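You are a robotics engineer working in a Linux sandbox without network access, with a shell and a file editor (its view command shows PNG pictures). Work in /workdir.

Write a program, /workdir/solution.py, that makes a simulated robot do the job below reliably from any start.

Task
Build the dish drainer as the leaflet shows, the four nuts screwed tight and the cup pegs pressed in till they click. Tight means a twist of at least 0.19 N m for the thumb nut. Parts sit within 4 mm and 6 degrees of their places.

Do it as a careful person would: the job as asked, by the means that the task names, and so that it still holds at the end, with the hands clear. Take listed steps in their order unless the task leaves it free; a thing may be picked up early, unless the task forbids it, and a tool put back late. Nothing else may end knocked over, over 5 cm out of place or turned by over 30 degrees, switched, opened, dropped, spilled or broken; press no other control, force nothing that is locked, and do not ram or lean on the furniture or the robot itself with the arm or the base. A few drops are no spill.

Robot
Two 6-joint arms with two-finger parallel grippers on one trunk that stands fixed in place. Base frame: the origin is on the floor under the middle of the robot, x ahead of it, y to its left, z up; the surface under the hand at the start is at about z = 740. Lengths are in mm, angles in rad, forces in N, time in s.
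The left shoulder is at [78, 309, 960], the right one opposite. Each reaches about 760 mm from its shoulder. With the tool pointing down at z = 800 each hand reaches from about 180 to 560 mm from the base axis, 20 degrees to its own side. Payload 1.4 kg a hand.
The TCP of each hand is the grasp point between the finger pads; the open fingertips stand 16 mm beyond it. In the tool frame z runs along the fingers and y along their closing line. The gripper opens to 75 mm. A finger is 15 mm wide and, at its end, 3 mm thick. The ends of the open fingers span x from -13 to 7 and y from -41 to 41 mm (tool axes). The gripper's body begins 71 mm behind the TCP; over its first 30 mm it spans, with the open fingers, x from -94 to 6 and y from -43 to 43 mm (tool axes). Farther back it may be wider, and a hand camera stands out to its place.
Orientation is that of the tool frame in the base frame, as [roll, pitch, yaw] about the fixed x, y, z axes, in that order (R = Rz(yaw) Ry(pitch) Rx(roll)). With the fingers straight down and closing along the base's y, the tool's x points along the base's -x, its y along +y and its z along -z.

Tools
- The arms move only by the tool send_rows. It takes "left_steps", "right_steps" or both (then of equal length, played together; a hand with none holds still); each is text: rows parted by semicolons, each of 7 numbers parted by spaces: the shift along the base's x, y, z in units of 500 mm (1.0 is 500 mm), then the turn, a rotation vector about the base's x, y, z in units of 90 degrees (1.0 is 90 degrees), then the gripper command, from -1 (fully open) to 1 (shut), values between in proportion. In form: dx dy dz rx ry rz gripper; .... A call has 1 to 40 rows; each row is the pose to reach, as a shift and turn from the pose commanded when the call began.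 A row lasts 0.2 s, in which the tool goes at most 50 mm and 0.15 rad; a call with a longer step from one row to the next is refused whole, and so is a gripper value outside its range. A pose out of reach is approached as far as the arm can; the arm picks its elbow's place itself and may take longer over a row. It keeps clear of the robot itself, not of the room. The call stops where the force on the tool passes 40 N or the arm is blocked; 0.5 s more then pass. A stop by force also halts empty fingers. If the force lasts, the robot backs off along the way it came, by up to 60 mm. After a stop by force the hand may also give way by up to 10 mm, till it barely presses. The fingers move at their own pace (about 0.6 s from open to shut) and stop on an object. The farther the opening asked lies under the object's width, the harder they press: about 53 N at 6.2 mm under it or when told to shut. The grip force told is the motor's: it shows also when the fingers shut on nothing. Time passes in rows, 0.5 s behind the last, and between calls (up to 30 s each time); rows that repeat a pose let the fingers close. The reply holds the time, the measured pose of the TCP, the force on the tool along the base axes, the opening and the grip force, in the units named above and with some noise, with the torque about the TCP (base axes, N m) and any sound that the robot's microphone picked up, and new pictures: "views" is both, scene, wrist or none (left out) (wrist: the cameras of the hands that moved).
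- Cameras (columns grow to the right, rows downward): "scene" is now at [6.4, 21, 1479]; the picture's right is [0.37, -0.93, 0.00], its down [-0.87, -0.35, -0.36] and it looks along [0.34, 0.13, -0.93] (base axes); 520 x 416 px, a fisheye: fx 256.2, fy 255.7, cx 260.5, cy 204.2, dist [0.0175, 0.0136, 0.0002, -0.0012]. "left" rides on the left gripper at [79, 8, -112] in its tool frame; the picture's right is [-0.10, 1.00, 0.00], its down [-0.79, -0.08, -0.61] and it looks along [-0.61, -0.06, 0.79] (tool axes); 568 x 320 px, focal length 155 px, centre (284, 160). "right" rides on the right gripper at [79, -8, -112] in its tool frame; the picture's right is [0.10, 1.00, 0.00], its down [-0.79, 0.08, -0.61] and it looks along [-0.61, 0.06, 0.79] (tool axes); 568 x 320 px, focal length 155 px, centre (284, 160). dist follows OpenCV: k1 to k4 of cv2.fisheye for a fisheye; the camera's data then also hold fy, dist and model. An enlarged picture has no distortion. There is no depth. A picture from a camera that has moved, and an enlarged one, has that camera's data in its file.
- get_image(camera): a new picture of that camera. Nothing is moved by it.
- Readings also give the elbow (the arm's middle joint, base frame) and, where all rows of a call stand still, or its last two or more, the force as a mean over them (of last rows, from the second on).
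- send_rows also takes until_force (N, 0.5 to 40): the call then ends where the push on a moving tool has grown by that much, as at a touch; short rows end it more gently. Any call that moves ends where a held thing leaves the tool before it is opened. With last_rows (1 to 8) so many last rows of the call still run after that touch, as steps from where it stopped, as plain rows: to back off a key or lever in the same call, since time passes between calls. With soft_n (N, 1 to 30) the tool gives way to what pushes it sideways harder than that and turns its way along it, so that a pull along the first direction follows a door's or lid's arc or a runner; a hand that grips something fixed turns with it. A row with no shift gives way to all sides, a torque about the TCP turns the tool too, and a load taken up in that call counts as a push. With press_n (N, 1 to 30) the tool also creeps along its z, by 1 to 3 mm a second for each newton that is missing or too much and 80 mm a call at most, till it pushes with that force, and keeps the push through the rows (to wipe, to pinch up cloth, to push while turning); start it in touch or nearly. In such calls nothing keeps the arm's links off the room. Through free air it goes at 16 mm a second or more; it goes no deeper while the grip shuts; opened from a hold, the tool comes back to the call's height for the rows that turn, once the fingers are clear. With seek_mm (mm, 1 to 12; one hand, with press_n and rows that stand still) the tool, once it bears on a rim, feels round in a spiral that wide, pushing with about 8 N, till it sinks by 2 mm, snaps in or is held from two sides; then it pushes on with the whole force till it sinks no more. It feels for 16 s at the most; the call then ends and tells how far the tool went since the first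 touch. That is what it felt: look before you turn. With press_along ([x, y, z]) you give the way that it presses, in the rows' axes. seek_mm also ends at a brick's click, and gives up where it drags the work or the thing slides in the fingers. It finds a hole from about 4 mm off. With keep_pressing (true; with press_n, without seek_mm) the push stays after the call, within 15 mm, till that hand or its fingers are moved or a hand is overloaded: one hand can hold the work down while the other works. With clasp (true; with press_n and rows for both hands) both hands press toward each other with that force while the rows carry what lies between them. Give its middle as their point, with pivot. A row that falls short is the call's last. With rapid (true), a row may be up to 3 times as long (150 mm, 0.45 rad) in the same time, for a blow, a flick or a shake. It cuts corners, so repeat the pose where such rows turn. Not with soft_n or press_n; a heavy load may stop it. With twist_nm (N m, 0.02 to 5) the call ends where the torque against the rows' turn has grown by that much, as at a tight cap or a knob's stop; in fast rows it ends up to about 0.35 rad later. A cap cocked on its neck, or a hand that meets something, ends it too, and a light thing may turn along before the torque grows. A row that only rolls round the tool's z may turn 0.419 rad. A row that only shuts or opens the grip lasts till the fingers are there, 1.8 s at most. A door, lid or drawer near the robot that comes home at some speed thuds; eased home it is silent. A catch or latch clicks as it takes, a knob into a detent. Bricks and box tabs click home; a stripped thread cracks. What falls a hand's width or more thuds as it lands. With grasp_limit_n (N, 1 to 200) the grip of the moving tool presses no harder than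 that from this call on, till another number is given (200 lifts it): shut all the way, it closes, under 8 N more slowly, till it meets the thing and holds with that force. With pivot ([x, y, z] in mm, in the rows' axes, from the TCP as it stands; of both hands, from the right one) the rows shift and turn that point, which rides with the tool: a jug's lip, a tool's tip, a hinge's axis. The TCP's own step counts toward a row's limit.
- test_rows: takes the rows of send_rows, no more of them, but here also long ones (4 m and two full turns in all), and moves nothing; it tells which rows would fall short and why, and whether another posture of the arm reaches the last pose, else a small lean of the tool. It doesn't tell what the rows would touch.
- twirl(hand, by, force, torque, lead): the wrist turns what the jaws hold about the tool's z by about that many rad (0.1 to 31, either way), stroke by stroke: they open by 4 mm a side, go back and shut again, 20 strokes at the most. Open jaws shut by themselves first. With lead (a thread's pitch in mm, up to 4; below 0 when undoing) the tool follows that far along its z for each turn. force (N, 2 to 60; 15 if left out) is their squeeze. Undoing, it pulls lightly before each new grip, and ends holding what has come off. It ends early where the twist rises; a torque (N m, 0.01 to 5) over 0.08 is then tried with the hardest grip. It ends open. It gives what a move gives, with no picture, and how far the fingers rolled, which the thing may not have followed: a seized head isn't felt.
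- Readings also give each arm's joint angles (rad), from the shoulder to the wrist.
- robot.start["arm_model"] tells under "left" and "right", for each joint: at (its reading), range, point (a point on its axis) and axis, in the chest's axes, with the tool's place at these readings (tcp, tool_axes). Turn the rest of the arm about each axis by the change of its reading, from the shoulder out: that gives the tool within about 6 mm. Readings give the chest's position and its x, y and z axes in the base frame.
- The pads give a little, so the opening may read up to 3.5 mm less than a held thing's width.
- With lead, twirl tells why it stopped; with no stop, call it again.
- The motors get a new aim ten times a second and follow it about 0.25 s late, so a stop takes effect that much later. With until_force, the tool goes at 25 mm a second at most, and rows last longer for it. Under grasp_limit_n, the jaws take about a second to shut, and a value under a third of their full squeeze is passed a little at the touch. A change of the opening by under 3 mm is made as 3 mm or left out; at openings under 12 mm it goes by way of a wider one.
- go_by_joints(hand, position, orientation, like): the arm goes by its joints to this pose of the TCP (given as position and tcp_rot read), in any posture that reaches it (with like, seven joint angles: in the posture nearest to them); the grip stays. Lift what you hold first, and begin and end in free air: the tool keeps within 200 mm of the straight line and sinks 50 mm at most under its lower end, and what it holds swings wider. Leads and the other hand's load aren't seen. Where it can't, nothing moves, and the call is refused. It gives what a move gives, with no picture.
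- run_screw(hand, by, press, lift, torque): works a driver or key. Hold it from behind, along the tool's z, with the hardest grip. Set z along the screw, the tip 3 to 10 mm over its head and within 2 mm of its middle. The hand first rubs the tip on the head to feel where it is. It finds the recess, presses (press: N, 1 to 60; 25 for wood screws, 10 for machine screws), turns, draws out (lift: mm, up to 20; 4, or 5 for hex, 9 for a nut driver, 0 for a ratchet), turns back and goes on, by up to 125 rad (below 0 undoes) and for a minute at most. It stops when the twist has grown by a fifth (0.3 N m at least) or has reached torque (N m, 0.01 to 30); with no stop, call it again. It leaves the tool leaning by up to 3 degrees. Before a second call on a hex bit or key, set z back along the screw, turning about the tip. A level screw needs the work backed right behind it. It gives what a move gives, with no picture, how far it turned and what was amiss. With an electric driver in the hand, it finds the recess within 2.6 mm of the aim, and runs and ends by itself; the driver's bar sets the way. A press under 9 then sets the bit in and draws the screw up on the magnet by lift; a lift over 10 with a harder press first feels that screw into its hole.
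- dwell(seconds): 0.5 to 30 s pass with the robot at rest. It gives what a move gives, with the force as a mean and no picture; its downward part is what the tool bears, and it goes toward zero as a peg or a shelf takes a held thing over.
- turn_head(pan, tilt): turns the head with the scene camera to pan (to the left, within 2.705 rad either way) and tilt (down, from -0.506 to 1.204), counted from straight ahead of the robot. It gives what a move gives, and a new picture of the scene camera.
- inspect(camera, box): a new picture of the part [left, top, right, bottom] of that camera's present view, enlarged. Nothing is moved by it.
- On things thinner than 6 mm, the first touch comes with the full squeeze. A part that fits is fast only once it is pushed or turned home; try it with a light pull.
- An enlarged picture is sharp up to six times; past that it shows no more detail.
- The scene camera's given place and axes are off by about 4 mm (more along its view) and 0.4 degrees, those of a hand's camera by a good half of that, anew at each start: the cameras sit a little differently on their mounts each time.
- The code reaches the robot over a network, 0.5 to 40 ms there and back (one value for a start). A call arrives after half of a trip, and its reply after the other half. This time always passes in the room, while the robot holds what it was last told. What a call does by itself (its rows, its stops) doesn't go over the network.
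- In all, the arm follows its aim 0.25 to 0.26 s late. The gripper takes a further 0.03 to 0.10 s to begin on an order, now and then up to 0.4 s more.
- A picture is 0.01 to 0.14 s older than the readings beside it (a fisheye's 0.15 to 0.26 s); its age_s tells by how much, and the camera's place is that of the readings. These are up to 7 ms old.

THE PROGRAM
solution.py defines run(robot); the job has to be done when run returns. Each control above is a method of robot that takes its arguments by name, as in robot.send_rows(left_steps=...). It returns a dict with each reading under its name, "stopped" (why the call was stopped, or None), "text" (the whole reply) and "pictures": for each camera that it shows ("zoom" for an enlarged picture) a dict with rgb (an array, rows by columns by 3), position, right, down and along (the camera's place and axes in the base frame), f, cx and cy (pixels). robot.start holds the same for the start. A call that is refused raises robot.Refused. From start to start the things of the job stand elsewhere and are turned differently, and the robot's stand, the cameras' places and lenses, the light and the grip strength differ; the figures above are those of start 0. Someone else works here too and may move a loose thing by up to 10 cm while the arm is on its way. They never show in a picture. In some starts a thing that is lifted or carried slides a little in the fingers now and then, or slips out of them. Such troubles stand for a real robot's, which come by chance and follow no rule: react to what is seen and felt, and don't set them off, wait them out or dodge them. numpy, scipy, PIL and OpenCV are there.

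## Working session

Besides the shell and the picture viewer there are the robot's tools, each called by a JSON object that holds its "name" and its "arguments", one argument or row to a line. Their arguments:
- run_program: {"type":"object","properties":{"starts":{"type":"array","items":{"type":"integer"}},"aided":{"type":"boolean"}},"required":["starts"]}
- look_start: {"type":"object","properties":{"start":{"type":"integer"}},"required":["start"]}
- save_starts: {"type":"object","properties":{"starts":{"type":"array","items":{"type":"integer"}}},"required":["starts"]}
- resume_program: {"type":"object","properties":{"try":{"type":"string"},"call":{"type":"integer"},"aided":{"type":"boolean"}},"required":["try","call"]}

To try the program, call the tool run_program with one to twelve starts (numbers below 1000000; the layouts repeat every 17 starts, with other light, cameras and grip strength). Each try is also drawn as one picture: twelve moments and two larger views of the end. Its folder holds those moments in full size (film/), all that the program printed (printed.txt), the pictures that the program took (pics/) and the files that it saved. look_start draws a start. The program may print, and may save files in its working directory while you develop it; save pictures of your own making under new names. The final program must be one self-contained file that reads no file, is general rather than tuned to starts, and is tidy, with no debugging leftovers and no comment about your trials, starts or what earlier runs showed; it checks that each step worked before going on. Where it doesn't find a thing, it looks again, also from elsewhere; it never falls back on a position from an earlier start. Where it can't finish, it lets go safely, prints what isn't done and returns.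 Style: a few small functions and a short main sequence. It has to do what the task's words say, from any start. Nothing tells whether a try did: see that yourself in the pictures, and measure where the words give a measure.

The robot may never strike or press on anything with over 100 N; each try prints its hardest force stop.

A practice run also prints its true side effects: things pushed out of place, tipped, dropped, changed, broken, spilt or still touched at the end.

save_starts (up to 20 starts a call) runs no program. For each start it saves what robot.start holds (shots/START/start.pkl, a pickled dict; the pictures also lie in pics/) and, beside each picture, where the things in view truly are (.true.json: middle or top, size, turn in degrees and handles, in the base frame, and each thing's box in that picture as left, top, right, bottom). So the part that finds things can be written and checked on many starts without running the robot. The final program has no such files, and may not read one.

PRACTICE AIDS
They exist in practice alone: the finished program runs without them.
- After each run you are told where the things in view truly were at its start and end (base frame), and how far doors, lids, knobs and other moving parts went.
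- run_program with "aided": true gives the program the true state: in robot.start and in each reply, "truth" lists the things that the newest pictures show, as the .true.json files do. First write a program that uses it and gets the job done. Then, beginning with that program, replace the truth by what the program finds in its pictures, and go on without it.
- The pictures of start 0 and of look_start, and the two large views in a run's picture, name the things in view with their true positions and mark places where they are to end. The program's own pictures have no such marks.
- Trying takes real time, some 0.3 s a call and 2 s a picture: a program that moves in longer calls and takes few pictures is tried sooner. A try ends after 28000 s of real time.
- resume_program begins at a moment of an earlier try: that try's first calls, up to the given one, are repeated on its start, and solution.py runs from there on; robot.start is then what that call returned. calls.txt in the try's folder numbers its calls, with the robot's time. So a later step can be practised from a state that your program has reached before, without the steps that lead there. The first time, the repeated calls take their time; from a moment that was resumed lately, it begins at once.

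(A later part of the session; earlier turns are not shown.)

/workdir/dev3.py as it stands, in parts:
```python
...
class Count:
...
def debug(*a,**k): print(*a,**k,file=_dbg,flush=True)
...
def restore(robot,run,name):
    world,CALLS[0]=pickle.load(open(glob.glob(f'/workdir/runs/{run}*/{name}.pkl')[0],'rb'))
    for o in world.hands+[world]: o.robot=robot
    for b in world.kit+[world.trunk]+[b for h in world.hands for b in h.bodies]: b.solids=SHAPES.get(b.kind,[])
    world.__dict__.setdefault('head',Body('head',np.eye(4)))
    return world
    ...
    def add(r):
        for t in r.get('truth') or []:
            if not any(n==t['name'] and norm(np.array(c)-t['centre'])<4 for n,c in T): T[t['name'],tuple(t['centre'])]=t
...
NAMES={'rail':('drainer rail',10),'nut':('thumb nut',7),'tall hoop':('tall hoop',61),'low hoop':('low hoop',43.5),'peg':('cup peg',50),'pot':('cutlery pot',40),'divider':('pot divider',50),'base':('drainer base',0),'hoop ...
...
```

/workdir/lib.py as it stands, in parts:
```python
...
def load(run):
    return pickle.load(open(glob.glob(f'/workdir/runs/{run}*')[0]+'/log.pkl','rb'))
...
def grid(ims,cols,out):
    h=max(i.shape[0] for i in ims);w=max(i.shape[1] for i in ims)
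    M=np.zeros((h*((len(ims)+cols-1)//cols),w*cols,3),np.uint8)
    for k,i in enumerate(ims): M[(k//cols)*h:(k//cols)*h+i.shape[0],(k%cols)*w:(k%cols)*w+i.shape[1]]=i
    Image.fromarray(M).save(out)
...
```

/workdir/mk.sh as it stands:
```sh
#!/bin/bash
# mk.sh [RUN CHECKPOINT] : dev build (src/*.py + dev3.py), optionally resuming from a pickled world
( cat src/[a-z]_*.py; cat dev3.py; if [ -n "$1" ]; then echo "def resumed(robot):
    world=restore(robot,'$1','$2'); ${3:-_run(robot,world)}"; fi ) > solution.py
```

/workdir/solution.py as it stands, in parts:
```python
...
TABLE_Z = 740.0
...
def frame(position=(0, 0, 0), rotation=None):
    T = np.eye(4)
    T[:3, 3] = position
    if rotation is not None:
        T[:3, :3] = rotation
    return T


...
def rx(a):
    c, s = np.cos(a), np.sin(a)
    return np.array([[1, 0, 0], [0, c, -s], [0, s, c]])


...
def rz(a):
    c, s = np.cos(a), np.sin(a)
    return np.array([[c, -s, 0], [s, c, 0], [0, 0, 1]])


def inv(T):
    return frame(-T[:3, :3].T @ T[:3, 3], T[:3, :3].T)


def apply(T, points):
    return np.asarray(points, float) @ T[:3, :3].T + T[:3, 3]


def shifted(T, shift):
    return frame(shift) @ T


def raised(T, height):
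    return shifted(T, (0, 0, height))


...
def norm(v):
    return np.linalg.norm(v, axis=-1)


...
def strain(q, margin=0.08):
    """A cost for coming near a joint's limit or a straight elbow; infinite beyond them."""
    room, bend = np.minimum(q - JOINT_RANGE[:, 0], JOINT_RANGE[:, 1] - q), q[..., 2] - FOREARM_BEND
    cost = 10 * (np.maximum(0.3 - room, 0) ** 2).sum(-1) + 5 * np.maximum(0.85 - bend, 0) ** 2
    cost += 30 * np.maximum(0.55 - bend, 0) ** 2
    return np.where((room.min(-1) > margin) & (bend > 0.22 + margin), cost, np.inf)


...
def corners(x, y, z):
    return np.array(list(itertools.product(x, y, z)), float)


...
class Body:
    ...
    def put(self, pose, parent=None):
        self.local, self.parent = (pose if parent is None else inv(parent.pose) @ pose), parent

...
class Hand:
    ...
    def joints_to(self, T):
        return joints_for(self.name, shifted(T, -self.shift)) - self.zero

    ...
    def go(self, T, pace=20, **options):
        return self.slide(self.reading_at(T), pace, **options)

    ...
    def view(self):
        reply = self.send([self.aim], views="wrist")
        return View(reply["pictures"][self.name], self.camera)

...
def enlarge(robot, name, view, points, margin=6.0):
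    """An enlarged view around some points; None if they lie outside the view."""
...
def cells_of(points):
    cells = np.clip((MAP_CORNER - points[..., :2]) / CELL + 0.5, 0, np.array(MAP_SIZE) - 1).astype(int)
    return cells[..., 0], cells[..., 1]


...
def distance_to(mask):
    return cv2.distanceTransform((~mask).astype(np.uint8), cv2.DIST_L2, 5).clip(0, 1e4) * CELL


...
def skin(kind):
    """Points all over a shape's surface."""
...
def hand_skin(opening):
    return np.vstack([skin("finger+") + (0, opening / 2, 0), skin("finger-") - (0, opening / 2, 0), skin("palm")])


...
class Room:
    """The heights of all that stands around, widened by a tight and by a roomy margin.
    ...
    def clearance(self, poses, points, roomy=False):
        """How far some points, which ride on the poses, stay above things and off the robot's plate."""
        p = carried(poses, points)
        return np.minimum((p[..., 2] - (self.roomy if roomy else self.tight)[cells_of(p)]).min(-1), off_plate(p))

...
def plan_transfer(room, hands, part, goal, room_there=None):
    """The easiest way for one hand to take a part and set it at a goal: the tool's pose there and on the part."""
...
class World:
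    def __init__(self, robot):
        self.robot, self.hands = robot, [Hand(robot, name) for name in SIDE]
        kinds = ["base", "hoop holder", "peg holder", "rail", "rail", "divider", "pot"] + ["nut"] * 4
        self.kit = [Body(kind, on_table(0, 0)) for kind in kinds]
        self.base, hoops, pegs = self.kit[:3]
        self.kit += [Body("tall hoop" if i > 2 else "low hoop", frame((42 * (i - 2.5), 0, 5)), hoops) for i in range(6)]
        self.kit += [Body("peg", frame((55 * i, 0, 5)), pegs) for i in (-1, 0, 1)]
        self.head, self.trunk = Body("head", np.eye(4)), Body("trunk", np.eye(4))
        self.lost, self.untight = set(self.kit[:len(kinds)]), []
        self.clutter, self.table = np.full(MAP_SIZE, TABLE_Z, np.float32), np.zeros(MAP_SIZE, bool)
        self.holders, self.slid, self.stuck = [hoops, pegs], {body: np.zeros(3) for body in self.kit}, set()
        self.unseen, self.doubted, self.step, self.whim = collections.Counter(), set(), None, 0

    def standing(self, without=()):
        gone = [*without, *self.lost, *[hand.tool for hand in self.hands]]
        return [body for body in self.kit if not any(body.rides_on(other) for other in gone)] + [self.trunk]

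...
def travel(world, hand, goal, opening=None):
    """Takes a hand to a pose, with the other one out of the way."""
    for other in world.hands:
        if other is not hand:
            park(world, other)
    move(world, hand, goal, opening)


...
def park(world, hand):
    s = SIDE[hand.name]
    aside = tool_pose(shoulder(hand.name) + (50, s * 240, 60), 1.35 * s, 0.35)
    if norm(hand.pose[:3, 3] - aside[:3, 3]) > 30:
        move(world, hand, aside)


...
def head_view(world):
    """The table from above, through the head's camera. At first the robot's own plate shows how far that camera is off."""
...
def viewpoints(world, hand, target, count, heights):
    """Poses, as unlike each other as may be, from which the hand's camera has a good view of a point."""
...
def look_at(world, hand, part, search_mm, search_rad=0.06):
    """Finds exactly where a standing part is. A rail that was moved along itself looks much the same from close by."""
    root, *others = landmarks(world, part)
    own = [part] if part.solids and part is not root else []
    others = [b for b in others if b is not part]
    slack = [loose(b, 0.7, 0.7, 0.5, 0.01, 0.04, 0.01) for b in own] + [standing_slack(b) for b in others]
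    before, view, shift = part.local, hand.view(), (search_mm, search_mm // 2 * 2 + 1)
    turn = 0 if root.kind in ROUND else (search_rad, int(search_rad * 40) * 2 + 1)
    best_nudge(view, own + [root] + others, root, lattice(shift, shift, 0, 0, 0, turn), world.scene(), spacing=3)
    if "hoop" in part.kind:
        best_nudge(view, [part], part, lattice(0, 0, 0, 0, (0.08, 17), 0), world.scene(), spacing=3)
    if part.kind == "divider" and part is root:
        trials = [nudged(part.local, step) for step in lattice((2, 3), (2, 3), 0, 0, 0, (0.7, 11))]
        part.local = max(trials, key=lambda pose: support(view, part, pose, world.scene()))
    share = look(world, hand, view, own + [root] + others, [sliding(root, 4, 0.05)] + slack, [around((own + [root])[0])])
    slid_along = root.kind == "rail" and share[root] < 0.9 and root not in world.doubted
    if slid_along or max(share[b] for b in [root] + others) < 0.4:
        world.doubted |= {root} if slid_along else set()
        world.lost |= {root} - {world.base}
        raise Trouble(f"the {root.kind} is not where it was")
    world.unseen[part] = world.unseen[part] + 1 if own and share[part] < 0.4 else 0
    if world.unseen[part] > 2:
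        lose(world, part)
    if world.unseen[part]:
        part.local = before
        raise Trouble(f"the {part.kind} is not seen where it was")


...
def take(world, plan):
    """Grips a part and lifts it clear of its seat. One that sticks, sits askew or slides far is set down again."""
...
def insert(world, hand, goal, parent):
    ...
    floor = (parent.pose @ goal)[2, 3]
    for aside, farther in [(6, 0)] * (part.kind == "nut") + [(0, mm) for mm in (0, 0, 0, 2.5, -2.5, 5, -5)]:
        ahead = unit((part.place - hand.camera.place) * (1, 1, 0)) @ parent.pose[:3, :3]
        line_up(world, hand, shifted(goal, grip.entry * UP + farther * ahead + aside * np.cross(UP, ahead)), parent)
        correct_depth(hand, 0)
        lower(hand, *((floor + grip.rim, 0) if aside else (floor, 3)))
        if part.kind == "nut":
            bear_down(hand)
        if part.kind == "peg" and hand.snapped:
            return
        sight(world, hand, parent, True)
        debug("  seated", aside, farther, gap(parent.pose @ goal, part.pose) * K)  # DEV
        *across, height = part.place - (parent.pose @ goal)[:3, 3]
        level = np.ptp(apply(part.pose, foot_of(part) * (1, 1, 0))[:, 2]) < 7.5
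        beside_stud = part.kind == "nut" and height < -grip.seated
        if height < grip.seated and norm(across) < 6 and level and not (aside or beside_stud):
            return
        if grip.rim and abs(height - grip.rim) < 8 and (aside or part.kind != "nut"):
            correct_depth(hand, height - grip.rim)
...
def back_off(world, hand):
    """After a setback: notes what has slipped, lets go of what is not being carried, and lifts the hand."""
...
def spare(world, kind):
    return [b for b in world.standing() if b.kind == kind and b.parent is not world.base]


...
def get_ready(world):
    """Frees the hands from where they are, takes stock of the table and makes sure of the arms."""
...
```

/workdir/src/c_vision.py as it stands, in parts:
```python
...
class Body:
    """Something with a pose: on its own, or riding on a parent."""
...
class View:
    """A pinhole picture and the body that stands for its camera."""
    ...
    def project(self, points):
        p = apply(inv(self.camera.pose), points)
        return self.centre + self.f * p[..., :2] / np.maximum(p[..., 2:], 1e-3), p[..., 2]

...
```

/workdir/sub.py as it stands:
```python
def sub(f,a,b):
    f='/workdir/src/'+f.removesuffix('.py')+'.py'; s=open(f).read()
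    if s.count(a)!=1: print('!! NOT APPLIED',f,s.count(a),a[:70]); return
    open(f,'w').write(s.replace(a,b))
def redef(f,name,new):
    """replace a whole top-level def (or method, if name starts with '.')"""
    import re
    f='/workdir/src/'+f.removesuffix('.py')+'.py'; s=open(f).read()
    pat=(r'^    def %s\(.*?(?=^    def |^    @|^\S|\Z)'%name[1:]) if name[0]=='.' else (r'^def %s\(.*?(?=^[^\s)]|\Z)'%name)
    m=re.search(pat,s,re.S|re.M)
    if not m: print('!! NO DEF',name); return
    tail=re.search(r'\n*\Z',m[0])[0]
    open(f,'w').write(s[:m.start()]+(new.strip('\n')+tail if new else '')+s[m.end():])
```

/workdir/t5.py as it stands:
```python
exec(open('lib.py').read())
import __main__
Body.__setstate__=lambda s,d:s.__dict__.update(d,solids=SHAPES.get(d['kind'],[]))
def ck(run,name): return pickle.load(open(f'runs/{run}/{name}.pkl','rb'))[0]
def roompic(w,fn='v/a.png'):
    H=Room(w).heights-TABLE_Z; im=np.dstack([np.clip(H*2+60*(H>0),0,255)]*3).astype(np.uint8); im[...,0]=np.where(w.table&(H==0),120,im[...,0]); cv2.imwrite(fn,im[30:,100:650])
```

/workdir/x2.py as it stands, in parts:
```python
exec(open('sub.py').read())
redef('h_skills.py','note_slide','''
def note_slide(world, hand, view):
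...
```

View /workdir/v/a.png

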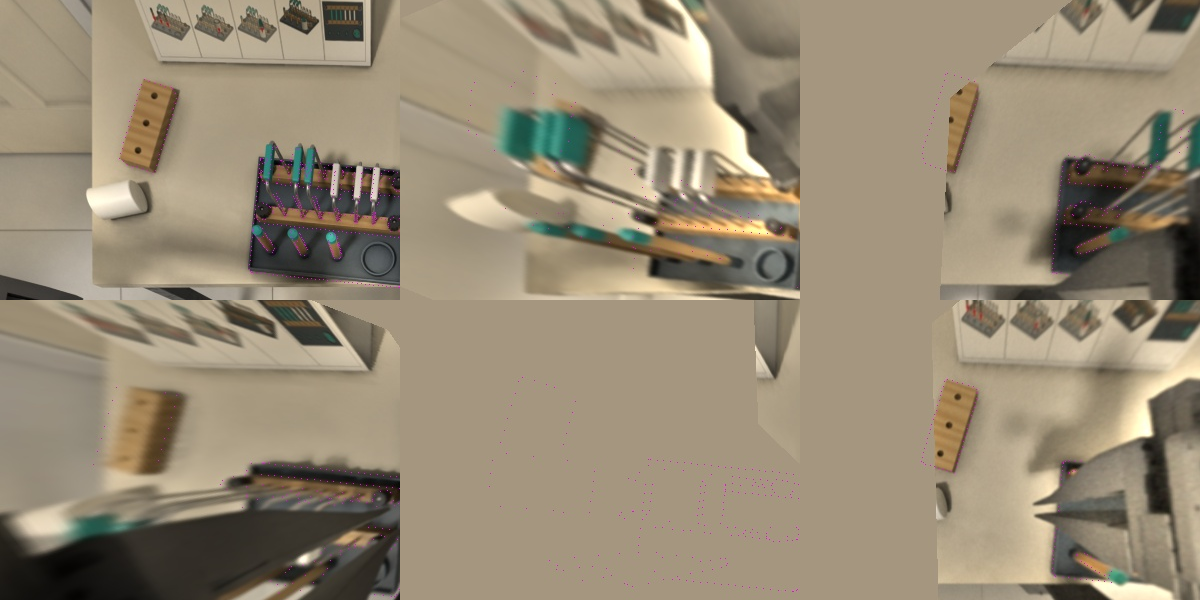

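```bash
cd /workdir; cp -r src bak_059; python - <<'E'
exec(open('sub.py').read())
sub('h_skills','''    slid_along = root.kind == "rail" and share[root] < 0.9 and root not in world.doubted
    if slid_along or max(share[b] for b in [root] + others) < 0.4:
        world.doubted |= {root} if slid_along else set()
''','''    usual = min([seen for place, seen in world.doubts if norm(place - root.place) < 14], default=1)
    if (root.kind == "rail" and share[root] < usual - 0.1) or max(share[b] for b in [root] + others) < 0.4:
        world.doubts.append((root.place, share[root]))
''')
sub('g_world','self.unseen, self.doubted, self.step, self.whim = collections.Counter(), set(), None, 0','self.unseen, self.doubts, self.step, self.whim = collections.Counter(), [], None, 0')
sub('h_skills','''        if part.kind == "peg" and hand.snapped:
            return
''','''        if (part.kind == "peg" and hand.snapped) or (part.kind == "divider" and part.place[2] - floor < grip.seated):
            return
''')
E
sed -i "s/    world.__dict__.setdefault('head',Body('head',np.eye(4)))/    world.__dict__.setdefault('head',Body('head',np.eye(4))); world.__dict__.setdefault('doubts',[])/" dev3.py
cat > drop.py <<'E'
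def frozen(view): return dict(rgb=view.rgb,f=view.f,cx=view.centre[0]+.5,cy=view.centre[1]+.5,pose=view.camera.pose)
def drop(world,kind,rng):
    """dev only: lets a part fall"""
    parts=spare(world,kind); plans=[plan_transfer(Room(world,[p]),world.hands,p,raised(p.pose,150)) for p in parts]
    plan=min(plans,key=lambda p:p.cost+rng.random())
    if not plan.hand: return None
    hand,part=plan.hand,plan.part; take(world,plan); home=part.place
    if kind=='tall hoop' and rng.random()<.4: hand.go(shifted(hand.pose,(rng.uniform(4,10),rng.uniform(-6,6),3)),8); way=np.zeros(3)
    else:
        for i in range(200):
            u=rng.uniform(*{'rail':(.5,1),'pot':(0,.3),'tall hoop':(.15,.8)}[kind]); aim=home+(world.base.place-home)*u+np.r_[rng.normal(0,25,2),0]; aim[2]=TABLE_Z
            T=frame(aim,rz(rng.uniform(-1,1))@part.pose[:3,:3]@(rx(rng.choice([-.45,.45])) if kind=='pot' else np.eye(3)))
            T=raised(T,-Room(world).clearance(T,skin(kind),True)+rng.uniform(15,40))@inv(part.pose)@hand.pose
            if np.isfinite(strain(hand.joints_to(T))) and distance_to(~world.table)[cells_of(aim)]>40 and Room(world).clearance(T,hand_skin(70),True)>12: break
        else: T=raised(hand.pose,40)
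        travel(world,hand,T); way=np.r_[rng.normal(0,12,2),0]
    place=part.place; pose=part.pose; hand.held=None; hand.grip=1-2*min(hand.opening+20,75)/75; part.put(pose)
    hand.go(shifted(hand.pose,way+(0,0,1)),30,hold=3); hand.go(raised(hand.pose,30))
    debug('DROPPED',kind,place)
    return hand,part,place
def resumed(robot):
    rng=np.random.default_rng(int(abs(robot.start['left_position'][0])*1000+robot.start['pictures']['scene']['rgb'].sum()%1000)); world=World(robot); get_ready(world); out=[]; D=[]
    for kind in ('rail','tall hoop','pot'):
        try: d=drop(world,kind,rng)
        except Trouble as e:
            debug('FAIL',e); [back_off(world,h) for h in world.hands]; continue
        if d: world.lost.add(d[1]); D.append(d)
    for h in world.hands: park(world,h)
    SEEN.clear(); top=head_view(world); truth=list(SEEN)
    for hand,part,place in D:
        P=[t for t in truth if t['name']==NAMES[part.kind][0] and not any(b.kind==part.kind and norm(apply(b.pose,(0,0,NAMES[b.kind][1]))-t['centre'])<15 for b in world.standing())]
        if not P: debug('GONE',part.kind); continue
        t=min(P,key=lambda t:norm(place-t['centre'])); c=np.array(t['centre']); debug('LIES',part.kind,t); views=[]
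        try:
            for pose in viewpoints(world,hand,c,3,(170,230)):
                travel(world,hand,pose); v=hand.view(); z=enlarge(robot,hand.name,v,c+corners((-100,100),(-100,100),(0,))*(1.4 if part.kind=='rail' else .8))
                views.append((frozen(v),z and frozen(z)))
        except Trouble as e: debug('FAIL',e)
        out.append((world.kit.index(part),place,t,views))
    for o in world.hands+[world]: o.robot=None
    pickle.dump((world,frozen(top),out),open('drops.pkl','wb'))
verdict=lambda robot:None
E
./mk.sh; cat drop.py >> solution.py; python -c "import ast;ast.parse(open('solution.py').read())"; grep -n "doubted" src/*.py
```

```text
(no output)
```

{"name": "run_program", "arguments": {
  "starts": [0,1,2,3,4,6,7,8,10,11,13,16],
  "aided": true
}}

```text
start 0: the program ran to its end; ended at 332 s after 195 calls; force stops 0; side effects: none; picture: runs/060_start0/film.png
truly, at the start (base frame, mm): drainer base middle [475.0, -50.0, 761.0], turned -90.0 degrees; drainer rail middle [548.0, 179.0, 750.0], turned 0.0 degrees; drainer rail middle [256.0, 239.0, 750.0], turned 91.0 degrees; tall hoop middle [508.0, -307.0, 806.0], turned 0.0 degrees; tall hoop middle [466.0, -307.0, 806.0], turned 0.0 degrees; tall hoop middle [424.0, -307.0, 806.0], turned 0.0 degrees; low hoop middle [382.0, -307.0, 788.0], turned 0.0 degrees; low hoop middle [340.0, -308.0, 788.0], turned 0.0 degrees; low hoop middle [298.0, -308.0, 788.0], turned 0.0 degrees; cutlery pot middle [519.0, -424.0, 780.0], turned -160.0 degrees; pot divider middle [634.0, -321.0, 790.0], turned 112.0 degrees; thumb nut middle [648.0, -67.0, 747.0], turned -29.0 degrees; thumb nut middle [357.0, 166.0, 747.0], turned 50.0 degrees; thumb nut middle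 [277.0, 22.0, 747.0], turned 33.0 degrees; thumb nut middle [272.0, -152.0, 747.0], turned 106.0 degrees; cup peg middle [407.0, 302.0, 795.0], turned -89.0 degrees
truly, at the end (base frame, mm): drainer base middle [475.0, -50.0, 761.0], turned -90.0 degrees; drainer rail middle [548.0, 179.0, 750.0], turned 0.0 degrees; drainer rail middle [458.0, 8.0, 768.0], turned 43.0 degrees; tall hoop middle [509.0, -306.0, 806.0], turned 0.0 degrees; tall hoop middle [466.0, -307.0, 806.0], turned 0.0 degrees; tall hoop middle [424.0, -307.0, 806.0], turned 0.0 degrees; low hoop middle [382.0, -307.0, 788.0], turned 0.0 degrees; low hoop middle [340.0, -308.0, 788.0], turned 0.0 degrees; low hoop middle [298.0, -308.0, 788.0], turned 0.0 degrees; cutlery pot middle [584.0, -460.0, 768.0], turned -64.0 degrees; pot divider middle [634.0, -321.0, 790.0], turned 112.0 degrees; thumb nut middle [648.0, -67.0, 747.0], turned -29.0 degrees; thumb nut middle [357.0, 166.0, 747.0], turned 50.0 degrees; thumb nut middle [277.0, 22.0, 747.0], turned 33.0 degrees; thumb nut middle [272.0, -152.0, 747.0], turned 106.0 degrees; cup peg middle [407.0, 302.0, 795.0], turned -89.0 degrees
real time 186

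start 1: the program ran to its end; ended at 272 s after 163 calls; force stops 0; side effects: none; picture: runs/060_start1/film.png
truly, at the start (base frame, mm): drainer base middle [505.0, -83.0, 761.0], turned -91.0 degrees; drainer rail middle [454.0, 111.0, 750.0], turned 2.0 degrees; drainer rail middle [445.0, 158.0, 750.0], turned 0.0 degrees; tall hoop middle [542.0, -337.0, 806.0], turned -3.0 degrees; tall hoop middle [500.0, -335.0, 806.0], turned -3.0 degrees; tall hoop middle [458.0, -333.0, 806.0], turned -3.0 degrees; low hoop middle [416.0, -330.0, 788.0], turned -3.0 degrees; low hoop middle [374.0, -328.0, 788.0], turned -3.0 degrees; low hoop middle [332.0, -326.0, 788.0], turned -3.0 degrees; cutlery pot middle [610.0, -414.0, 780.0], turned 2.0 degrees; pot divider middle [435.0, -479.0, 790.0], turned 97.0 degrees; thumb nut middle [341.0, -33.0, 747.0], turned 12.0 degrees; thumb nut middle [289.0, -200.0, 747.0], turned -22.0 degrees; thumb nut middle [274.0, -335.0, 747.0], turned 119.0 degrees; thumb nut middle [311.0, -481.0, 747.0], turned 58.0 degrees; cup peg middle [392.0, 230.0, 795.0], turned -52.0 degrees
truly, at the end (base frame, mm): drainer base middle [505.0, -83.0, 761.0], turned -91.0 degrees; drainer rail middle [454.0, 111.0, 750.0], turned 2.0 degrees; drainer rail middle [445.0, 158.0, 750.0], turned 0.0 degrees; tall hoop middle [542.0, -337.0, 806.0], turned -3.0 degrees; tall hoop middle [500.0, -335.0, 806.0], turned -3.0 degrees; tall hoop middle [458.0, -333.0, 806.0], turned -3.0 degrees; low hoop middle [416.0, -330.0, 788.0], turned -3.0 degrees; low hoop middle [374.0, -328.0, 788.0], turned -3.0 degrees; low hoop middle [332.0, -326.0, 788.0], turned -3.0 degrees; cutlery pot middle [666.0, -417.0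, 768.0], turned 73.0 degrees; pot divider middle [435.0, -479.0, 790.0], turned 97.0 degrees; thumb nut middle [341.0, -33.0, 747.0], turned 12.0 degrees; thumb nut middle [289.0, -200.0, 747.0], turned -22.0 degrees; thumb nut middle [274.0, -335.0, 747.0], turned 119.0 degrees; thumb nut middle [311.0, -481.0, 747.0], turned 58.0 degrees; cup peg middle [392.0, 230.0, 795.0], turned -52.0 degrees
real time 163

start 2: the program ran to its end; ended at 270 s after 170 calls; force stops 0; side effects: none; picture: runs/060_start2/film.png
truly, at the start (base frame, mm): drainer base middle [552.0, 50.0, 761.0], turned -92.0 degrees; drainer rail middle [482.0, 238.0, 750.0], turned 0.0 degrees; drainer rail middle [561.0, 310.0, 750.0], turned 4.0 degrees; tall hoop middle [590.0, -221.0, 806.0], turned -2.0 degrees; tall hoop middle [548.0, -220.0, 806.0], turned -2.0 degrees; tall hoop middle [506.0, -219.0, 806.0], turned -2.0 degrees; low hoop middle [464.0, -217.0, 788.0], turned -2.0 degrees; low hoop middle [422.0, -216.0, 788.0], turned -2.0 degrees; low hoop middle [380.0, -215.0, 788.0], turned -2.0 degrees; cutlery pot middle [541.0, -378.0, 780.0], turned -54.0 degrees; pot divider middle [350.0, -358.0, 790.0], turned 76.0 degrees; thumb nut middle [416.0, 391.0, 747.0], turned -15.0 degrees; thumb nut middle [391.0, 126.0, 747.0], turned -94.0 degrees; thumb nut middle [333.0, -98.0, 747.0], turned 57.0 degrees; thumb nut middle [321.0, -275.0, 747.0], turned -46.0 degrees; cup peg middle [488.0, 409.0, 795.0], turned -97.0 degrees
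truly, at the end (base frame, mm): drainer base middle [552.0, 50.0, 761.0], turned -92.0 degrees; drainer rail middle [482.0, 238.0, 750.0], turned 0.0 degrees; drainer rail middle [561.0, 310.0, 750.0], turned 4.0 degrees; tall hoop middle [590.0, -221.0, 806.0], turned -2.0 degrees; tall hoop middle [548.0, -220.0, 806.0], turned -2.0 degrees; tall hoop middle [506.0, -219.0, 806.0], turned -2.0 degrees; low hoop middle [464.0, -217.0, 788.0], turned -2.0 degrees; low hoop middle [422.0, -216.0, 788.0], turned -2.0 degrees; low hoop middle [380.0, -215.0, 788.0], turned -2.0 degrees; cutlery pot middle [552.0, -322.0, 780.0], turned -85.0 degrees; pot divider middle [350.0, -358.0, 790.0], turned 76.0 degrees; thumb nut middle [416.0, 391.0, 747.0], turned -15.0 degrees; thumb nut middle [391.0, 126.0, 747.0], turned -94.0 degrees; thumb nut middle [333.0, -98.0, 747.0], turned 57.0 degrees; thumb nut middle [321.0, -275.0, 747.0], turned -46.0 degrees; cup peg middle [488.0, 409.0, 795.0], turned -97.0 degrees
real time 163

start 3: the program ran to its end; ended at 308 s after 191 calls; force stops 0; side effects: none; picture: runs/060_start3/film.png
truly, at the start (base frame, mm): drainer base middle [547.0, -23.0, 761.0], turned 174.0 degrees; drainer rail middle [496.0, 196.0, 750.0], turned -3.0 degrees; drainer rail middle [453.0, 273.0, 750.0], turned 0.0 degrees; tall hoop middle [661.0, -277.0, 806.0], turned -6.0 degrees; tall hoop middle [619.0, -273.0, 806.0], turned -6.0 degrees; tall hoop middle [578.0, -268.0, 806.0], turned -6.0 degrees; low hoop middle [536.0, -264.0, 788.0], turned -6.0 degrees; low hoop middle [494.0, -260.0, 788.0], turned -6.0 degrees; low hoop middle [452.0, -256.0, 788.0], turned -6.0 degrees; cutlery pot middle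 [495.0, -388.0, 780.0], turned -101.0 degrees; pot divider middle [356.0, -291.0, 790.0], turned 177.0 degrees; thumb nut middle [335.0, -54.0, 747.0], turned -177.0 degrees; thumb nut middle [374.0, 144.0, 747.0], turned 166.0 degrees; thumb nut middle [317.0, 204.0, 747.0], turned -15.0 degrees; thumb nut middle [344.0, -157.0, 747.0], turned -153.0 degrees; cup peg middle [456.0, 337.0, 795.0], turned -81.0 degrees
truly, at the end (base frame, mm): drainer base middle [547.0, -23.0, 761.0], turned 174.0 degrees; drainer rail middle [470.0, 55.0, 773.0], turned 10.0 degrees; drainer rail middle [453.0, 273.0, 750.0], turned 0.0 degrees; tall hoop middle [661.0, -277.0, 806.0], turned -6.0 degrees; tall hoop middle [620.0, -273.0, 806.0], turned -6.0 degrees; tall hoop middle [578.0, -268.0, 806.0], turned -6.0 degrees; low hoop middle [536.0, -264.0, 788.0], turned -6.0 degrees; low hoop middle [494.0, -260.0, 788.0], turned -6.0 degrees; low hoop middle [452.0, -256.0, 788.0], turned -6.0 degrees; cutlery pot middle [562.0, -507.0, 780.0], turned 128.0 degrees; pot divider middle [356.0, -291.0, 790.0], turned 177.0 degrees; thumb nut middle [335.0, -54.0, 747.0], turned -177.0 degrees; thumb nut middle [374.0, 144.0, 747.0], turned 166.0 degrees; thumb nut middle [317.0, 204.0, 747.0], turned -15.0 degrees; thumb nut middle [344.0, -157.0, 747.0], turned -153.0 degrees; cup peg middle [456.0, 337.0, 795.0], turned -81.0 degrees
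real time 177

start 4: the program ran to its end; ended at 341 s after 203 calls; force stops 0; side effects: none; picture: runs/060_start4/film.png
truly, at the start (base frame, mm): drainer base middle [530.0, 57.0, 761.0], turned -83.0 degrees; drainer rail middle [457.0, 253.0, 750.0], turned 1.0 degrees; drainer rail middle [447.0, 299.0, 750.0], turned 0.0 degrees; tall hoop middle [532.0, -188.0, 806.0], turned -2.0 degrees; tall hoop middle [490.0, -187.0, 806.0], turned -2.0 degrees; tall hoop middle [448.0, -185.0, 806.0], turned -2.0 degrees; low hoop middle [406.0, -183.0, 788.0], turned -2.0 degrees; low hoop middle [364.0, -182.0, 788.0], turned -2.0 degrees; low hoop middle [322.0, -180.0, 788.0], turned -2.0 degrees; cutlery pot middle [495.0, -355.0, 780.0], turned 41.0 degrees; pot divider middle [374.0, -371.0, 790.0], turned -137.0 degrees; thumb nut middle [259.0, 305.0, 747.0], turned -92.0 degrees; thumb nut middle [275.0, 41.0, 747.0], turned 164.0 degrees; thumb nut middle [364.0, 155.0, 747.0], turned -48.0 degrees; thumb nut middle [332.0, 67.0, 747.0], turned -55.0 degrees; cup peg middle [355.0, 377.0, 795.0], turned -59.0 degrees
truly, at the end (base frame, mm): drainer base middle [530.0, 57.0, 761.0], turned -83.0 degrees; drainer rail middle [457.0, 253.0, 750.0], turned 1.0 degrees; drainer rail middle [447.0, 299.0, 750.0], turned 0.0 degrees; tall hoop middle [532.0, -188.0, 806.0], turned -2.0 degrees; tall hoop middle [490.0, -187.0, 806.0], turned -2.0 degrees; tall hoop middle [606.0, -16.0, 760.0], turned -55.0 degrees; low hoop middle [406.0, -183.0, 788.0], turned -2.0 degrees; low hoop middle [364.0, -182.0, 788.0], turned -2.0 degrees; low hoop middle [322.0, -180.0, 788.0], turned -2.0 degrees; cutlery pot middle [530.0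, -327.0, 780.0], turned 102.0 degrees; pot divider middle [374.0, -371.0, 790.0], turned -137.0 degrees; thumb nut middle [259.0, 305.0, 747.0], turned -92.0 degrees; thumb nut middle [275.0, 41.0, 747.0], turned 164.0 degrees; thumb nut middle [364.0, 155.0, 747.0], turned -48.0 degrees; thumb nut middle [332.0, 67.0, 747.0], turned -55.0 degrees; cup peg middle [355.0, 377.0, 795.0], turned -59.0 degrees
real time 192

start 6: the program ran to its end; ended at 325 s after 201 calls; force stops 0; side effects: none; picture: runs/060_start6/film.png
truly, at the start (base frame, mm): drainer base middle [506.0, 8.0, 761.0], turned 83.0 degrees; drainer rail middle [482.0, 211.0, 750.0], turned -1.0 degrees; drainer rail middle [471.0, 265.0, 750.0], turned -1.0 degrees; tall hoop middle [488.0, -247.0, 806.0], turned 5.0 degrees; tall hoop middle [446.0, -251.0, 806.0], turned 5.0 degrees; tall hoop middle [404.0, -255.0, 806.0], turned 5.0 degrees; low hoop middle [363.0, -258.0, 788.0], turned 5.0 degrees; low hoop middle [321.0, -262.0, 788.0], turned 5.0 degrees; low hoop middle [279.0, -266.0, 788.0], turned 5.0 degrees; cutlery pot middle [661.0, -256.0, 780.0], turned 179.0 degrees; pot divider middle [577.0, -293.0, 790.0], turned 172.0 degrees; thumb nut middle [285.0, 219.0, 747.0], turned -41.0 degrees; thumb nut middle [335.0, 151.0, 747.0], turned 7.0 degrees; thumb nut middle [340.0, 93.0, 747.0], turned 173.0 degrees; thumb nut middle [275.0, 53.0, 747.0], turned 79.0 degrees; cup peg middle [285.0, 344.0, 795.0], turned -73.0 degrees
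truly, at the end (base frame, mm): drainer base middle [506.0, 8.0, 761.0], turned 83.0 degrees; drainer rail middle [482.0, 211.0, 750.0], turned -1.0 degrees; drainer rail middle [499.0, 101.0, 770.0], turned 25.0 degrees; tall hoop middle [488.0, -247.0, 806.0], turned 5.0 degrees; tall hoop middle [446.0, -251.0, 806.0], turned 5.0 degrees; tall hoop middle [404.0, -255.0, 806.0], turned 5.0 degrees; low hoop middle [363.0, -258.0, 788.0], turned 5.0 degrees; low hoop middle [321.0, -262.0, 788.0], turned 5.0 degrees; low hoop middle [279.0, -266.0, 788.0], turned 5.0 degrees; cutlery pot middle [663.0, -235.0, 767.0], turned 10.0 degrees; pot divider middle [576.0, -294.0, 790.0], turned 171.0 degrees; thumb nut middle [285.0, 219.0, 747.0], turned -41.0 degrees; thumb nut middle [335.0, 151.0, 747.0], turned 7.0 degrees; thumb nut middle [340.0, 93.0, 747.0], turned 173.0 degrees; thumb nut middle [275.0, 53.0, 747.0], turned 79.0 degrees; cup peg middle [285.0, 344.0, 795.0], turned -73.0 degrees
real time 185

start 7: the program ran to its end; ended at 281 s after 168 calls; force stops 0; side effects: none; picture: runs/060_start7/film.png
truly, at the start (base frame, mm): drainer base middle [454.0, -39.0, 761.0], turned -90.0 degrees; drainer rail middle [496.0, 149.0, 750.0], turned 2.0 degrees; drainer rail middle [435.0, 206.0, 750.0], turned 0.0 degrees; tall hoop middle [510.0, -281.0, 806.0], turned -2.0 degrees; tall hoop middle [468.0, -280.0, 806.0], turned -2.0 degrees; tall hoop middle [426.0, -279.0, 806.0], turned -2.0 degrees; low hoop middle [385.0, -278.0, 788.0], turned -2.0 degrees; low hoop middle [343.0, -276.0, 788.0], turned -2.0 degrees; low hoop middle [301.0, -275.0, 788.0], turned -2.0 degrees; cutlery pot middle [512.0, -418.0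, 780.0], turned 32.0 degrees; pot divider middle [218.0, -196.0, 790.0], turned -175.0 degrees; thumb nut middle [298.0, 72.0, 747.0], turned 105.0 degrees; thumb nut middle [271.0, -72.0, 747.0], turned -85.0 degrees; thumb nut middle [229.0, 269.0, 747.0], turned 7.0 degrees; thumb nut middle [256.0, 124.0, 747.0], turned 68.0 degrees; cup peg middle [338.0, 326.0, 795.0], turned -111.0 degrees
truly, at the end (base frame, mm): drainer base middle [454.0, -39.0, 761.0], turned -90.0 degrees; drainer rail middle [496.0, 149.0, 750.0], turned 2.0 degrees; drainer rail middle [435.0, 206.0, 750.0], turned 0.0 degrees; tall hoop middle [510.0, -281.0, 806.0], turned -2.0 degrees; tall hoop middle [468.0, -280.0, 806.0], turned -2.0 degrees; tall hoop middle [426.0, -279.0, 806.0], turned -2.0 degrees; low hoop middle [385.0, -278.0, 788.0], turned -2.0 degrees; low hoop middle [343.0, -276.0, 788.0], turned -2.0 degrees; low hoop middle [301.0, -275.0, 788.0], turned -2.0 degrees; cutlery pot middle [408.0, -513.0, 768.0], turned -130.0 degrees; pot divider middle [218.0, -196.0, 790.0], turned -175.0 degrees; thumb nut middle [298.0, 72.0, 747.0], turned 105.0 degrees; thumb nut middle [271.0, -72.0, 747.0], turned -85.0 degrees; thumb nut middle [229.0, 269.0, 747.0], turned 7.0 degrees; thumb nut middle [256.0, 124.0, 747.0], turned 68.0 degrees; cup peg middle [338.0, 326.0, 795.0], turned -111.0 degrees
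real time 167

start 8: the program ran to its end; ended at 412 s after 234 calls; force stops 0; side effects: none; picture: runs/060_start8/film.png
truly, at the start (base frame, mm): drainer base middle [489.0, 100.0, 761.0], turned -94.0 degrees; drainer rail middle [453.0, 304.0, 750.0], turned 5.0 degrees; drainer rail middle [445.0, 358.0, 750.0], turned 0.0 degrees; tall hoop middle [580.0, -145.0, 806.0], turned -3.0 degrees; tall hoop middle [538.0, -143.0, 806.0], turned -3.0 degrees; tall hoop middle [496.0, -141.0, 806.0], turned -3.0 degrees; low hoop middle [454.0, -139.0, 788.0], turned -3.0 degrees; low hoop middle [412.0, -137.0, 788.0], turned -3.0 degrees; low hoop middle [370.0, -135.0, 788.0], turned -3.0 degrees; cutlery pot middle [294.0, 2.0, 780.0], turned -145.0 degrees; pot divider middle [420.0, -293.0, 790.0], turned -101.0 degrees; thumb nut middle [265.0, 292.0, 747.0], turned -149.0 degrees; thumb nut middle [285.0, 162.0, 747.0], turned 20.0 degrees; thumb nut middle [330.0, -245.0, 747.0], turned -78.0 degrees; thumb nut middle [293.0, -123.0, 747.0], turned -153.0 degrees; cup peg middle [486.0, 464.0, 795.0], turned -107.0 degrees
truly, at the end (base frame, mm): drainer base middle [489.0, 100.0, 761.0], turned -94.0 degrees; drainer rail middle [453.0, 304.0, 750.0], turned 5.0 degrees; drainer rail middle [437.0, 218.0, 779.0], turned 5.0 degrees; tall hoop middle [580.0, -145.0, 806.0], turned -3.0 degrees; tall hoop middle [538.0, -143.0, 806.0], turned -2.0 degrees; low hoop middle [454.0, -139.0, 788.0], turned -3.0 degrees; low hoop middle [412.0, -137.0, 788.0], turned -3.0 degrees; low hoop middle [370.0, -135.0, 788.0], turned -3.0 degrees; cutlery pot middle [346.0, 42.0, 780.0], turned -151.0 degrees; pot divider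 middle [420.0, -293.0, 790.0], turned -101.0 degrees; thumb nut middle [265.0, 292.0, 747.0], turned -149.0 degrees; thumb nut middle [285.0, 162.0, 747.0], turned 20.0 degrees; thumb nut middle [330.0, -245.0, 747.0], turned -78.0 degrees; thumb nut middle [293.0, -123.0, 747.0], turned -153.0 degrees; long spacer middle [310.0, -595.0, 783.0], turned -90.0 degrees; hoop holder middle [475.0, -140.0, 757.0], turned -93.0 degrees
real time 225

start 10: the program ran to its end; ended at 271 s after 167 calls; force stops 0; side effects: none; picture: runs/060_start10/film.png
truly, at the start (base frame, mm): drainer base middle [535.0, -16.0, 761.0], turned -87.0 degrees; drainer rail middle [535.0, 175.0, 750.0], turned 176.0 degrees; drainer rail middle [479.0, 238.0, 750.0], turned 5.0 degrees; tall hoop middle [533.0, -268.0, 806.0], turned 0.0 degrees; tall hoop middle [491.0, -268.0, 806.0], turned 0.0 degrees; tall hoop middle [449.0, -268.0, 806.0], turned 0.0 degrees; low hoop middle [407.0, -269.0, 788.0], turned 0.0 degrees; low hoop middle [365.0, -269.0, 788.0], turned 0.0 degrees; low hoop middle [323.0, -269.0, 788.0], turned 0.0 degrees; cutlery pot middle [758.0, -314.0, 780.0], turned 88.0 degrees; pot divider middle [374.0, -401.0, 790.0], turned -129.0 degrees; thumb nut middle [353.0, 27.0, 747.0], turned -125.0 degrees; thumb nut middle [333.0, -110.0, 747.0], turned -50.0 degrees; thumb nut middle [354.0, 167.0, 747.0], turned -27.0 degrees; cup peg middle [342.0, 369.0, 795.0], turned -108.0 degrees; cup peg middle [395.0, 352.0, 795.0], turned -108.0 degrees
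truly, at the end (base frame, mm): drainer base middle [535.0, -16.0, 761.0], turned -87.0 degrees; drainer rail middle [535.0, 175.0, 750.0], turned 176.0 degrees; drainer rail middle [479.0, 238.0, 750.0], turned 5.0 degrees; tall hoop middle [533.0, -268.0, 806.0], turned 0.0 degrees; tall hoop middle [491.0, -268.0, 806.0], turned 0.0 degrees; tall hoop middle [449.0, -268.0, 806.0], turned 0.0 degrees; low hoop middle [407.0, -269.0, 788.0], turned 0.0 degrees; low hoop middle [365.0, -269.0, 788.0], turned 0.0 degrees; low hoop middle [323.0, -269.0, 788.0], turned 0.0 degrees; cutlery pot middle [700.0, -262.0, 780.0], turned 160.0 degrees; pot divider middle [374.0, -401.0, 790.0], turned -129.0 degrees; thumb nut middle [353.0, 27.0, 747.0], turned -125.0 degrees; thumb nut middle [333.0, -110.0, 747.0], turned -50.0 degrees; thumb nut middle [354.0, 167.0, 747.0], turned -27.0 degrees; thumb nut middle [635.0, -208.0, 747.0], turned -42.0 degrees; cup peg middle [342.0, 369.0, 795.0], turned -108.0 degrees
real time 165

start 11: the program ran to its end; ended at 342 s after 197 calls; force stops 0; side effects: none; picture: runs/060_start11/film.png
truly, at the start (base frame, mm): drainer base middle [464.0, -30.0, 761.0], turned -89.0 degrees; drainer rail middle [439.0, 164.0, 750.0], turned 0.0 degrees; drainer rail middle [417.0, 234.0, 750.0], turned -1.0 degrees; tall hoop middle [633.0, -316.0, 806.0], turned 0.0 degrees; tall hoop middle [591.0, -316.0, 806.0], turned 0.0 degrees; tall hoop middle [549.0, -316.0, 806.0], turned 0.0 degrees; low hoop middle [507.0, -316.0, 788.0], turned 0.0 degrees; low hoop middle [465.0, -316.0, 788.0], turned 0.0 degrees; low hoop middle [423.0, -316.0, 788.0], turned 0.0 degrees; cutlery pot middle [634.0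, -116.0, 780.0], turned -95.0 degrees; pot divider middle [342.0, -283.0, 790.0], turned -38.0 degrees; thumb nut middle [315.0, -124.0, 747.0], turned 85.0 degrees; thumb nut middle [268.0, -232.0, 747.0], turned -150.0 degrees; thumb nut middle [283.0, 50.0, 747.0], turned -124.0 degrees; thumb nut middle [377.0, -410.0, 747.0], turned 116.0 degrees; cup peg middle [432.0, 360.0, 795.0], turned -115.0 degrees
truly, at the end (base frame, mm): drainer base middle [464.0, -30.0, 761.0], turned -89.0 degrees; drainer rail middle [439.0, 164.0, 750.0], turned 0.0 degrees; drainer rail middle [455.0, -14.0, 772.0], turned -8.0 degrees; tall hoop middle [633.0, -316.0, 806.0], turned 0.0 degrees; tall hoop middle [591.0, -316.0, 806.0], turned 0.0 degrees; tall hoop middle [549.0, -316.0, 806.0], turned 0.0 degrees; low hoop middle [507.0, -316.0, 788.0], turned 0.0 degrees; low hoop middle [465.0, -316.0, 788.0], turned 0.0 degrees; low hoop middle [423.0, -316.0, 788.0], turned 0.0 degrees; cutlery pot middle [552.0, -86.0, 794.0], turned -63.0 degrees; pot divider middle [342.0, -283.0, 790.0], turned -38.0 degrees; thumb nut middle [315.0, -124.0, 747.0], turned 85.0 degrees; thumb nut middle [268.0, -232.0, 747.0], turned -150.0 degrees; thumb nut middle [283.0, 50.0, 747.0], turned -124.0 degrees; thumb nut middle [377.0, -410.0, 747.0], turned 116.0 degrees; cup peg middle [432.0, 360.0, 795.0], turned -115.0 degrees
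real time 198

start 13: the program ran to its end; ended at 278 s after 166 calls; force stops 0; side effects: none; picture: runs/060_start13/film.png
truly, at the start (base frame, mm): drainer base middle [441.0, 44.0, 761.0], turned -90.0 degrees; drainer rail middle [377.0, 247.0, 750.0], turned -1.0 degrees; drainer rail middle [339.0, 314.0, 750.0], turned -3.0 degrees; tall hoop middle [537.0, -197.0, 806.0], turned -3.0 degrees; tall hoop middle [495.0, -195.0, 806.0], turned -3.0 degrees; tall hoop middle [453.0, -193.0, 806.0], turned -3.0 degrees; low hoop middle [411.0, -191.0, 788.0], turned -3.0 degrees; low hoop middle [369.0, -190.0, 788.0], turned -3.0 degrees; low hoop middle [327.0, -188.0, 788.0], turned -3.0 degrees; cutlery pot middle [583.0, -338.0, 780.0], turned 149.0 degrees; pot divider middle [303.0, -333.0, 790.0], turned -114.0 degrees; thumb nut middle [316.0, 419.0, 747.0], turned 18.0 degrees; thumb nut middle [240.0, -199.0, 747.0], turned 89.0 degrees; thumb nut middle [207.0, -314.0, 747.0], turned 49.0 degrees; thumb nut middle [228.0, -122.0, 747.0], turned -130.0 degrees; cup peg middle [415.0, 404.0, 795.0], turned -95.0 degrees
truly, at the end (base frame, mm): drainer base middle [441.0, 44.0, 761.0], turned -90.0 degrees; drainer rail middle [377.0, 247.0, 750.0], turned -1.0 degrees; drainer rail middle [339.0, 314.0, 750.0], turned -3.0 degrees; tall hoop middle [537.0, -197.0, 806.0], turned -3.0 degrees; tall hoop middle [495.0, -195.0, 806.0], turned -3.0 degrees; tall hoop middle [453.0, -193.0, 806.0], turned -3.0 degrees; low hoop middle [411.0, -191.0, 788.0], turned -3.0 degrees; low hoop middle [369.0, -190.0, 788.0], turned -3.0 degrees; low hoop middle [327.0, -188.0, 788.0], turned -3.0 degrees; cutlery pot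 middle [604.0, -402.0, 768.0], turned -168.0 degrees; pot divider middle [303.0, -333.0, 790.0], turned -114.0 degrees; thumb nut middle [316.0, 419.0, 747.0], turned 18.0 degrees; thumb nut middle [240.0, -199.0, 747.0], turned 89.0 degrees; thumb nut middle [207.0, -314.0, 747.0], turned 49.0 degrees; thumb nut middle [228.0, -122.0, 747.0], turned -130.0 degrees; cup peg middle [415.0, 404.0, 795.0], turned -95.0 degrees
real time 167

start 16: the program ran to its end; ended at 229 s after 144 calls; force stops 0; side effects: none; picture: runs/060_start16/film.png
truly, at the start (base frame, mm): drainer base middle [449.0, -42.0, 761.0], turned -90.0 degrees; drainer rail middle [385.0, 159.0, 750.0], turned 179.0 degrees; drainer rail middle [461.0, 217.0, 750.0], turned -178.0 degrees; tall hoop middle [475.0, -320.0, 806.0], turned -2.0 degrees; tall hoop middle [433.0, -318.0, 806.0], turned -2.0 degrees; tall hoop middle [391.0, -317.0, 806.0], turned -2.0 degrees; low hoop middle [349.0, -316.0, 788.0], turned -2.0 degrees; low hoop middle [307.0, -315.0, 788.0], turned -2.0 degrees; low hoop middle [265.0, -313.0, 788.0], turned -2.0 degrees; cutlery pot middle [251.0, -433.0, 780.0], turned 32.0 degrees; pot divider middle [256.0, -104.0, 790.0], turned 89.0 degrees; thumb nut middle [288.0, -214.0, 747.0], turned -118.0 degrees; thumb nut middle [213.0, -310.0, 747.0], turned 80.0 degrees; thumb nut middle [242.0, 89.0, 747.0], turned -89.0 degrees; thumb nut middle [546.0, -281.0, 747.0], turned 23.0 degrees; cup peg middle [358.0, 299.0, 795.0], turned -72.0 degrees
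truly, at the end (base frame, mm): drainer base middle [449.0, -42.0, 761.0], turned -90.0 degrees; drainer rail middle [385.0, 159.0, 750.0], turned 179.0 degrees; drainer rail middle [542.0, 244.0, 750.0], turned -177.0 degrees; tall hoop middle [475.0, -320.0, 806.0], turned -2.0 degrees; tall hoop middle [433.0, -318.0, 806.0], turned -2.0 degrees; tall hoop middle [391.0, -317.0, 806.0], turned -2.0 degrees; low hoop middle [349.0, -316.0, 788.0], turned -2.0 degrees; low hoop middle [307.0, -315.0, 788.0], turned -2.0 degrees; low hoop middle [265.0, -313.0, 788.0], turned -2.0 degrees; cutlery pot middle [261.0, -416.0, 768.0], turned 128.0 degrees; pot divider middle [256.0, -104.0, 790.0], turned 89.0 degrees; thumb nut middle [288.0, -214.0, 747.0], turned -118.0 degrees; thumb nut middle [213.0, -310.0, 747.0], turned 80.0 degrees; thumb nut middle [242.0, 89.0, 747.0], turned -89.0 degrees; thumb nut middle [546.0, -281.0, 747.0], turned 23.0 degrees; cup peg middle [358.0, 299.0, 795.0], turned -72.0 degrees
real time 137
```

```bash
cd /workdir; for d in runs/060_*; do echo "$d: $(grep -h -E "FAIL|GONE|LIES|Traceback" $d/debug.txt | sed -E "s/\{'name.*'centre': (\[[^]]*\]).*'tilt': ([0-9.]+).*/\1 t\2/" | cut -c1-70| tr '\n' ';')"; done; grep -h LIES runs/060_start4/debug.txt | head -1
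```

```text
runs/060_start0: LIES rail [458.0, 8.0, 768.0] t0;LIES pot [584.0, -460.0, 768.0] t90;
runs/060_start1: FAIL the rail is not where it was;LIES pot [666.0, -417.0, 768.0] t90;
runs/060_start10: FAIL the rail is not where it was;LIES pot [700.0, -262.0, 780.0] t0;
runs/060_start11: LIES rail [455.0, -14.0, 772.0] t23;LIES pot [552.0, -86.0, 794.0] t15;
runs/060_start13: FAIL the rail is not where it was;LIES pot [604.0, -402.0, 768.0] t90;
runs/060_start16: FAIL the rail is not where it was;FAIL the pot is not where it was;
runs/060_start2: FAIL the rail is not where it was;LIES pot [552.0, -322.0, 780.0] t0;
runs/060_start3: LIES rail [470.0, 55.0, 773.0] t2;LIES pot [562.0, -507.0, 780.0] t180;
runs/060_start4: FAIL the rail is not where it was;LIES tall hoop [606.0, -16.0, 760.0] t95;LIES pot [530.0, -327.0, 780.0] t0;
runs/060_start6: LIES rail [499.0, 101.0, 770.0] t2;LIES pot [663.0, -235.0, 767.0] t90;
runs/060_start7: FAIL the rail is not where it was;LIES pot [408.0, -513.0, 768.0] t90;
runs/060_start8: LIES rail [437.0, 218.0, 779.0] t12;LIES tall hoop [646.0, 209.0, 764.0] t94;LIES pot [346.0, 42.0, 780.0] t0;
LIES tall hoop {'name': 'tall hoop', 'centre': [606.0, -16.0, 760.0], 'size': [12.0, 88.0, 122.0], 'yaw': -55.0, 'tilt': 95, 'foot_top_z': [749.0, 771.0]}
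```

```bash
cd /workdir; cat > dr.py <<'E'
exec(open('t5.py').read())
def thaw(p): return View(p,Body('camera',p['pose']))
def drops(pat='060_*'):
    for d in sorted(glob.glob('runs/'+pat)):
        if not os.path.exists(d+'/drops.pkl'): continue
        w,top,out=pickle.load(open(d+'/drops.pkl','rb'))
        for i,place,t,views in out: yield d[5:],w,thaw(top),w.kit[i],place,t,[(thaw(a),b and thaw(b)) for a,b in views]
E
cat > t53.py <<'E'
exec(open('dr.py').read())
rows=[]
for run,w,top,part,place,t,views in drops():
    if t['tilt']==0 and part.kind=='pot': continue
    p=top.project(np.array(t['centre']))[0].astype(int); r=85
    c=cv2.copyMakeBorder(top.rgb,r,r,r,r,0)[p[1]:p[1]+2*r,p[0]:p[0]+2*r]
    rows.append(np.hstack([c]+[cv2.resize((z or v).rgb,(300,170),interpolation=cv2.INTER_AREA) for v,z in views[:2]]))
grid(rows,2,'v/a.png')
E
python t53.py
```

```text
(no output)
```

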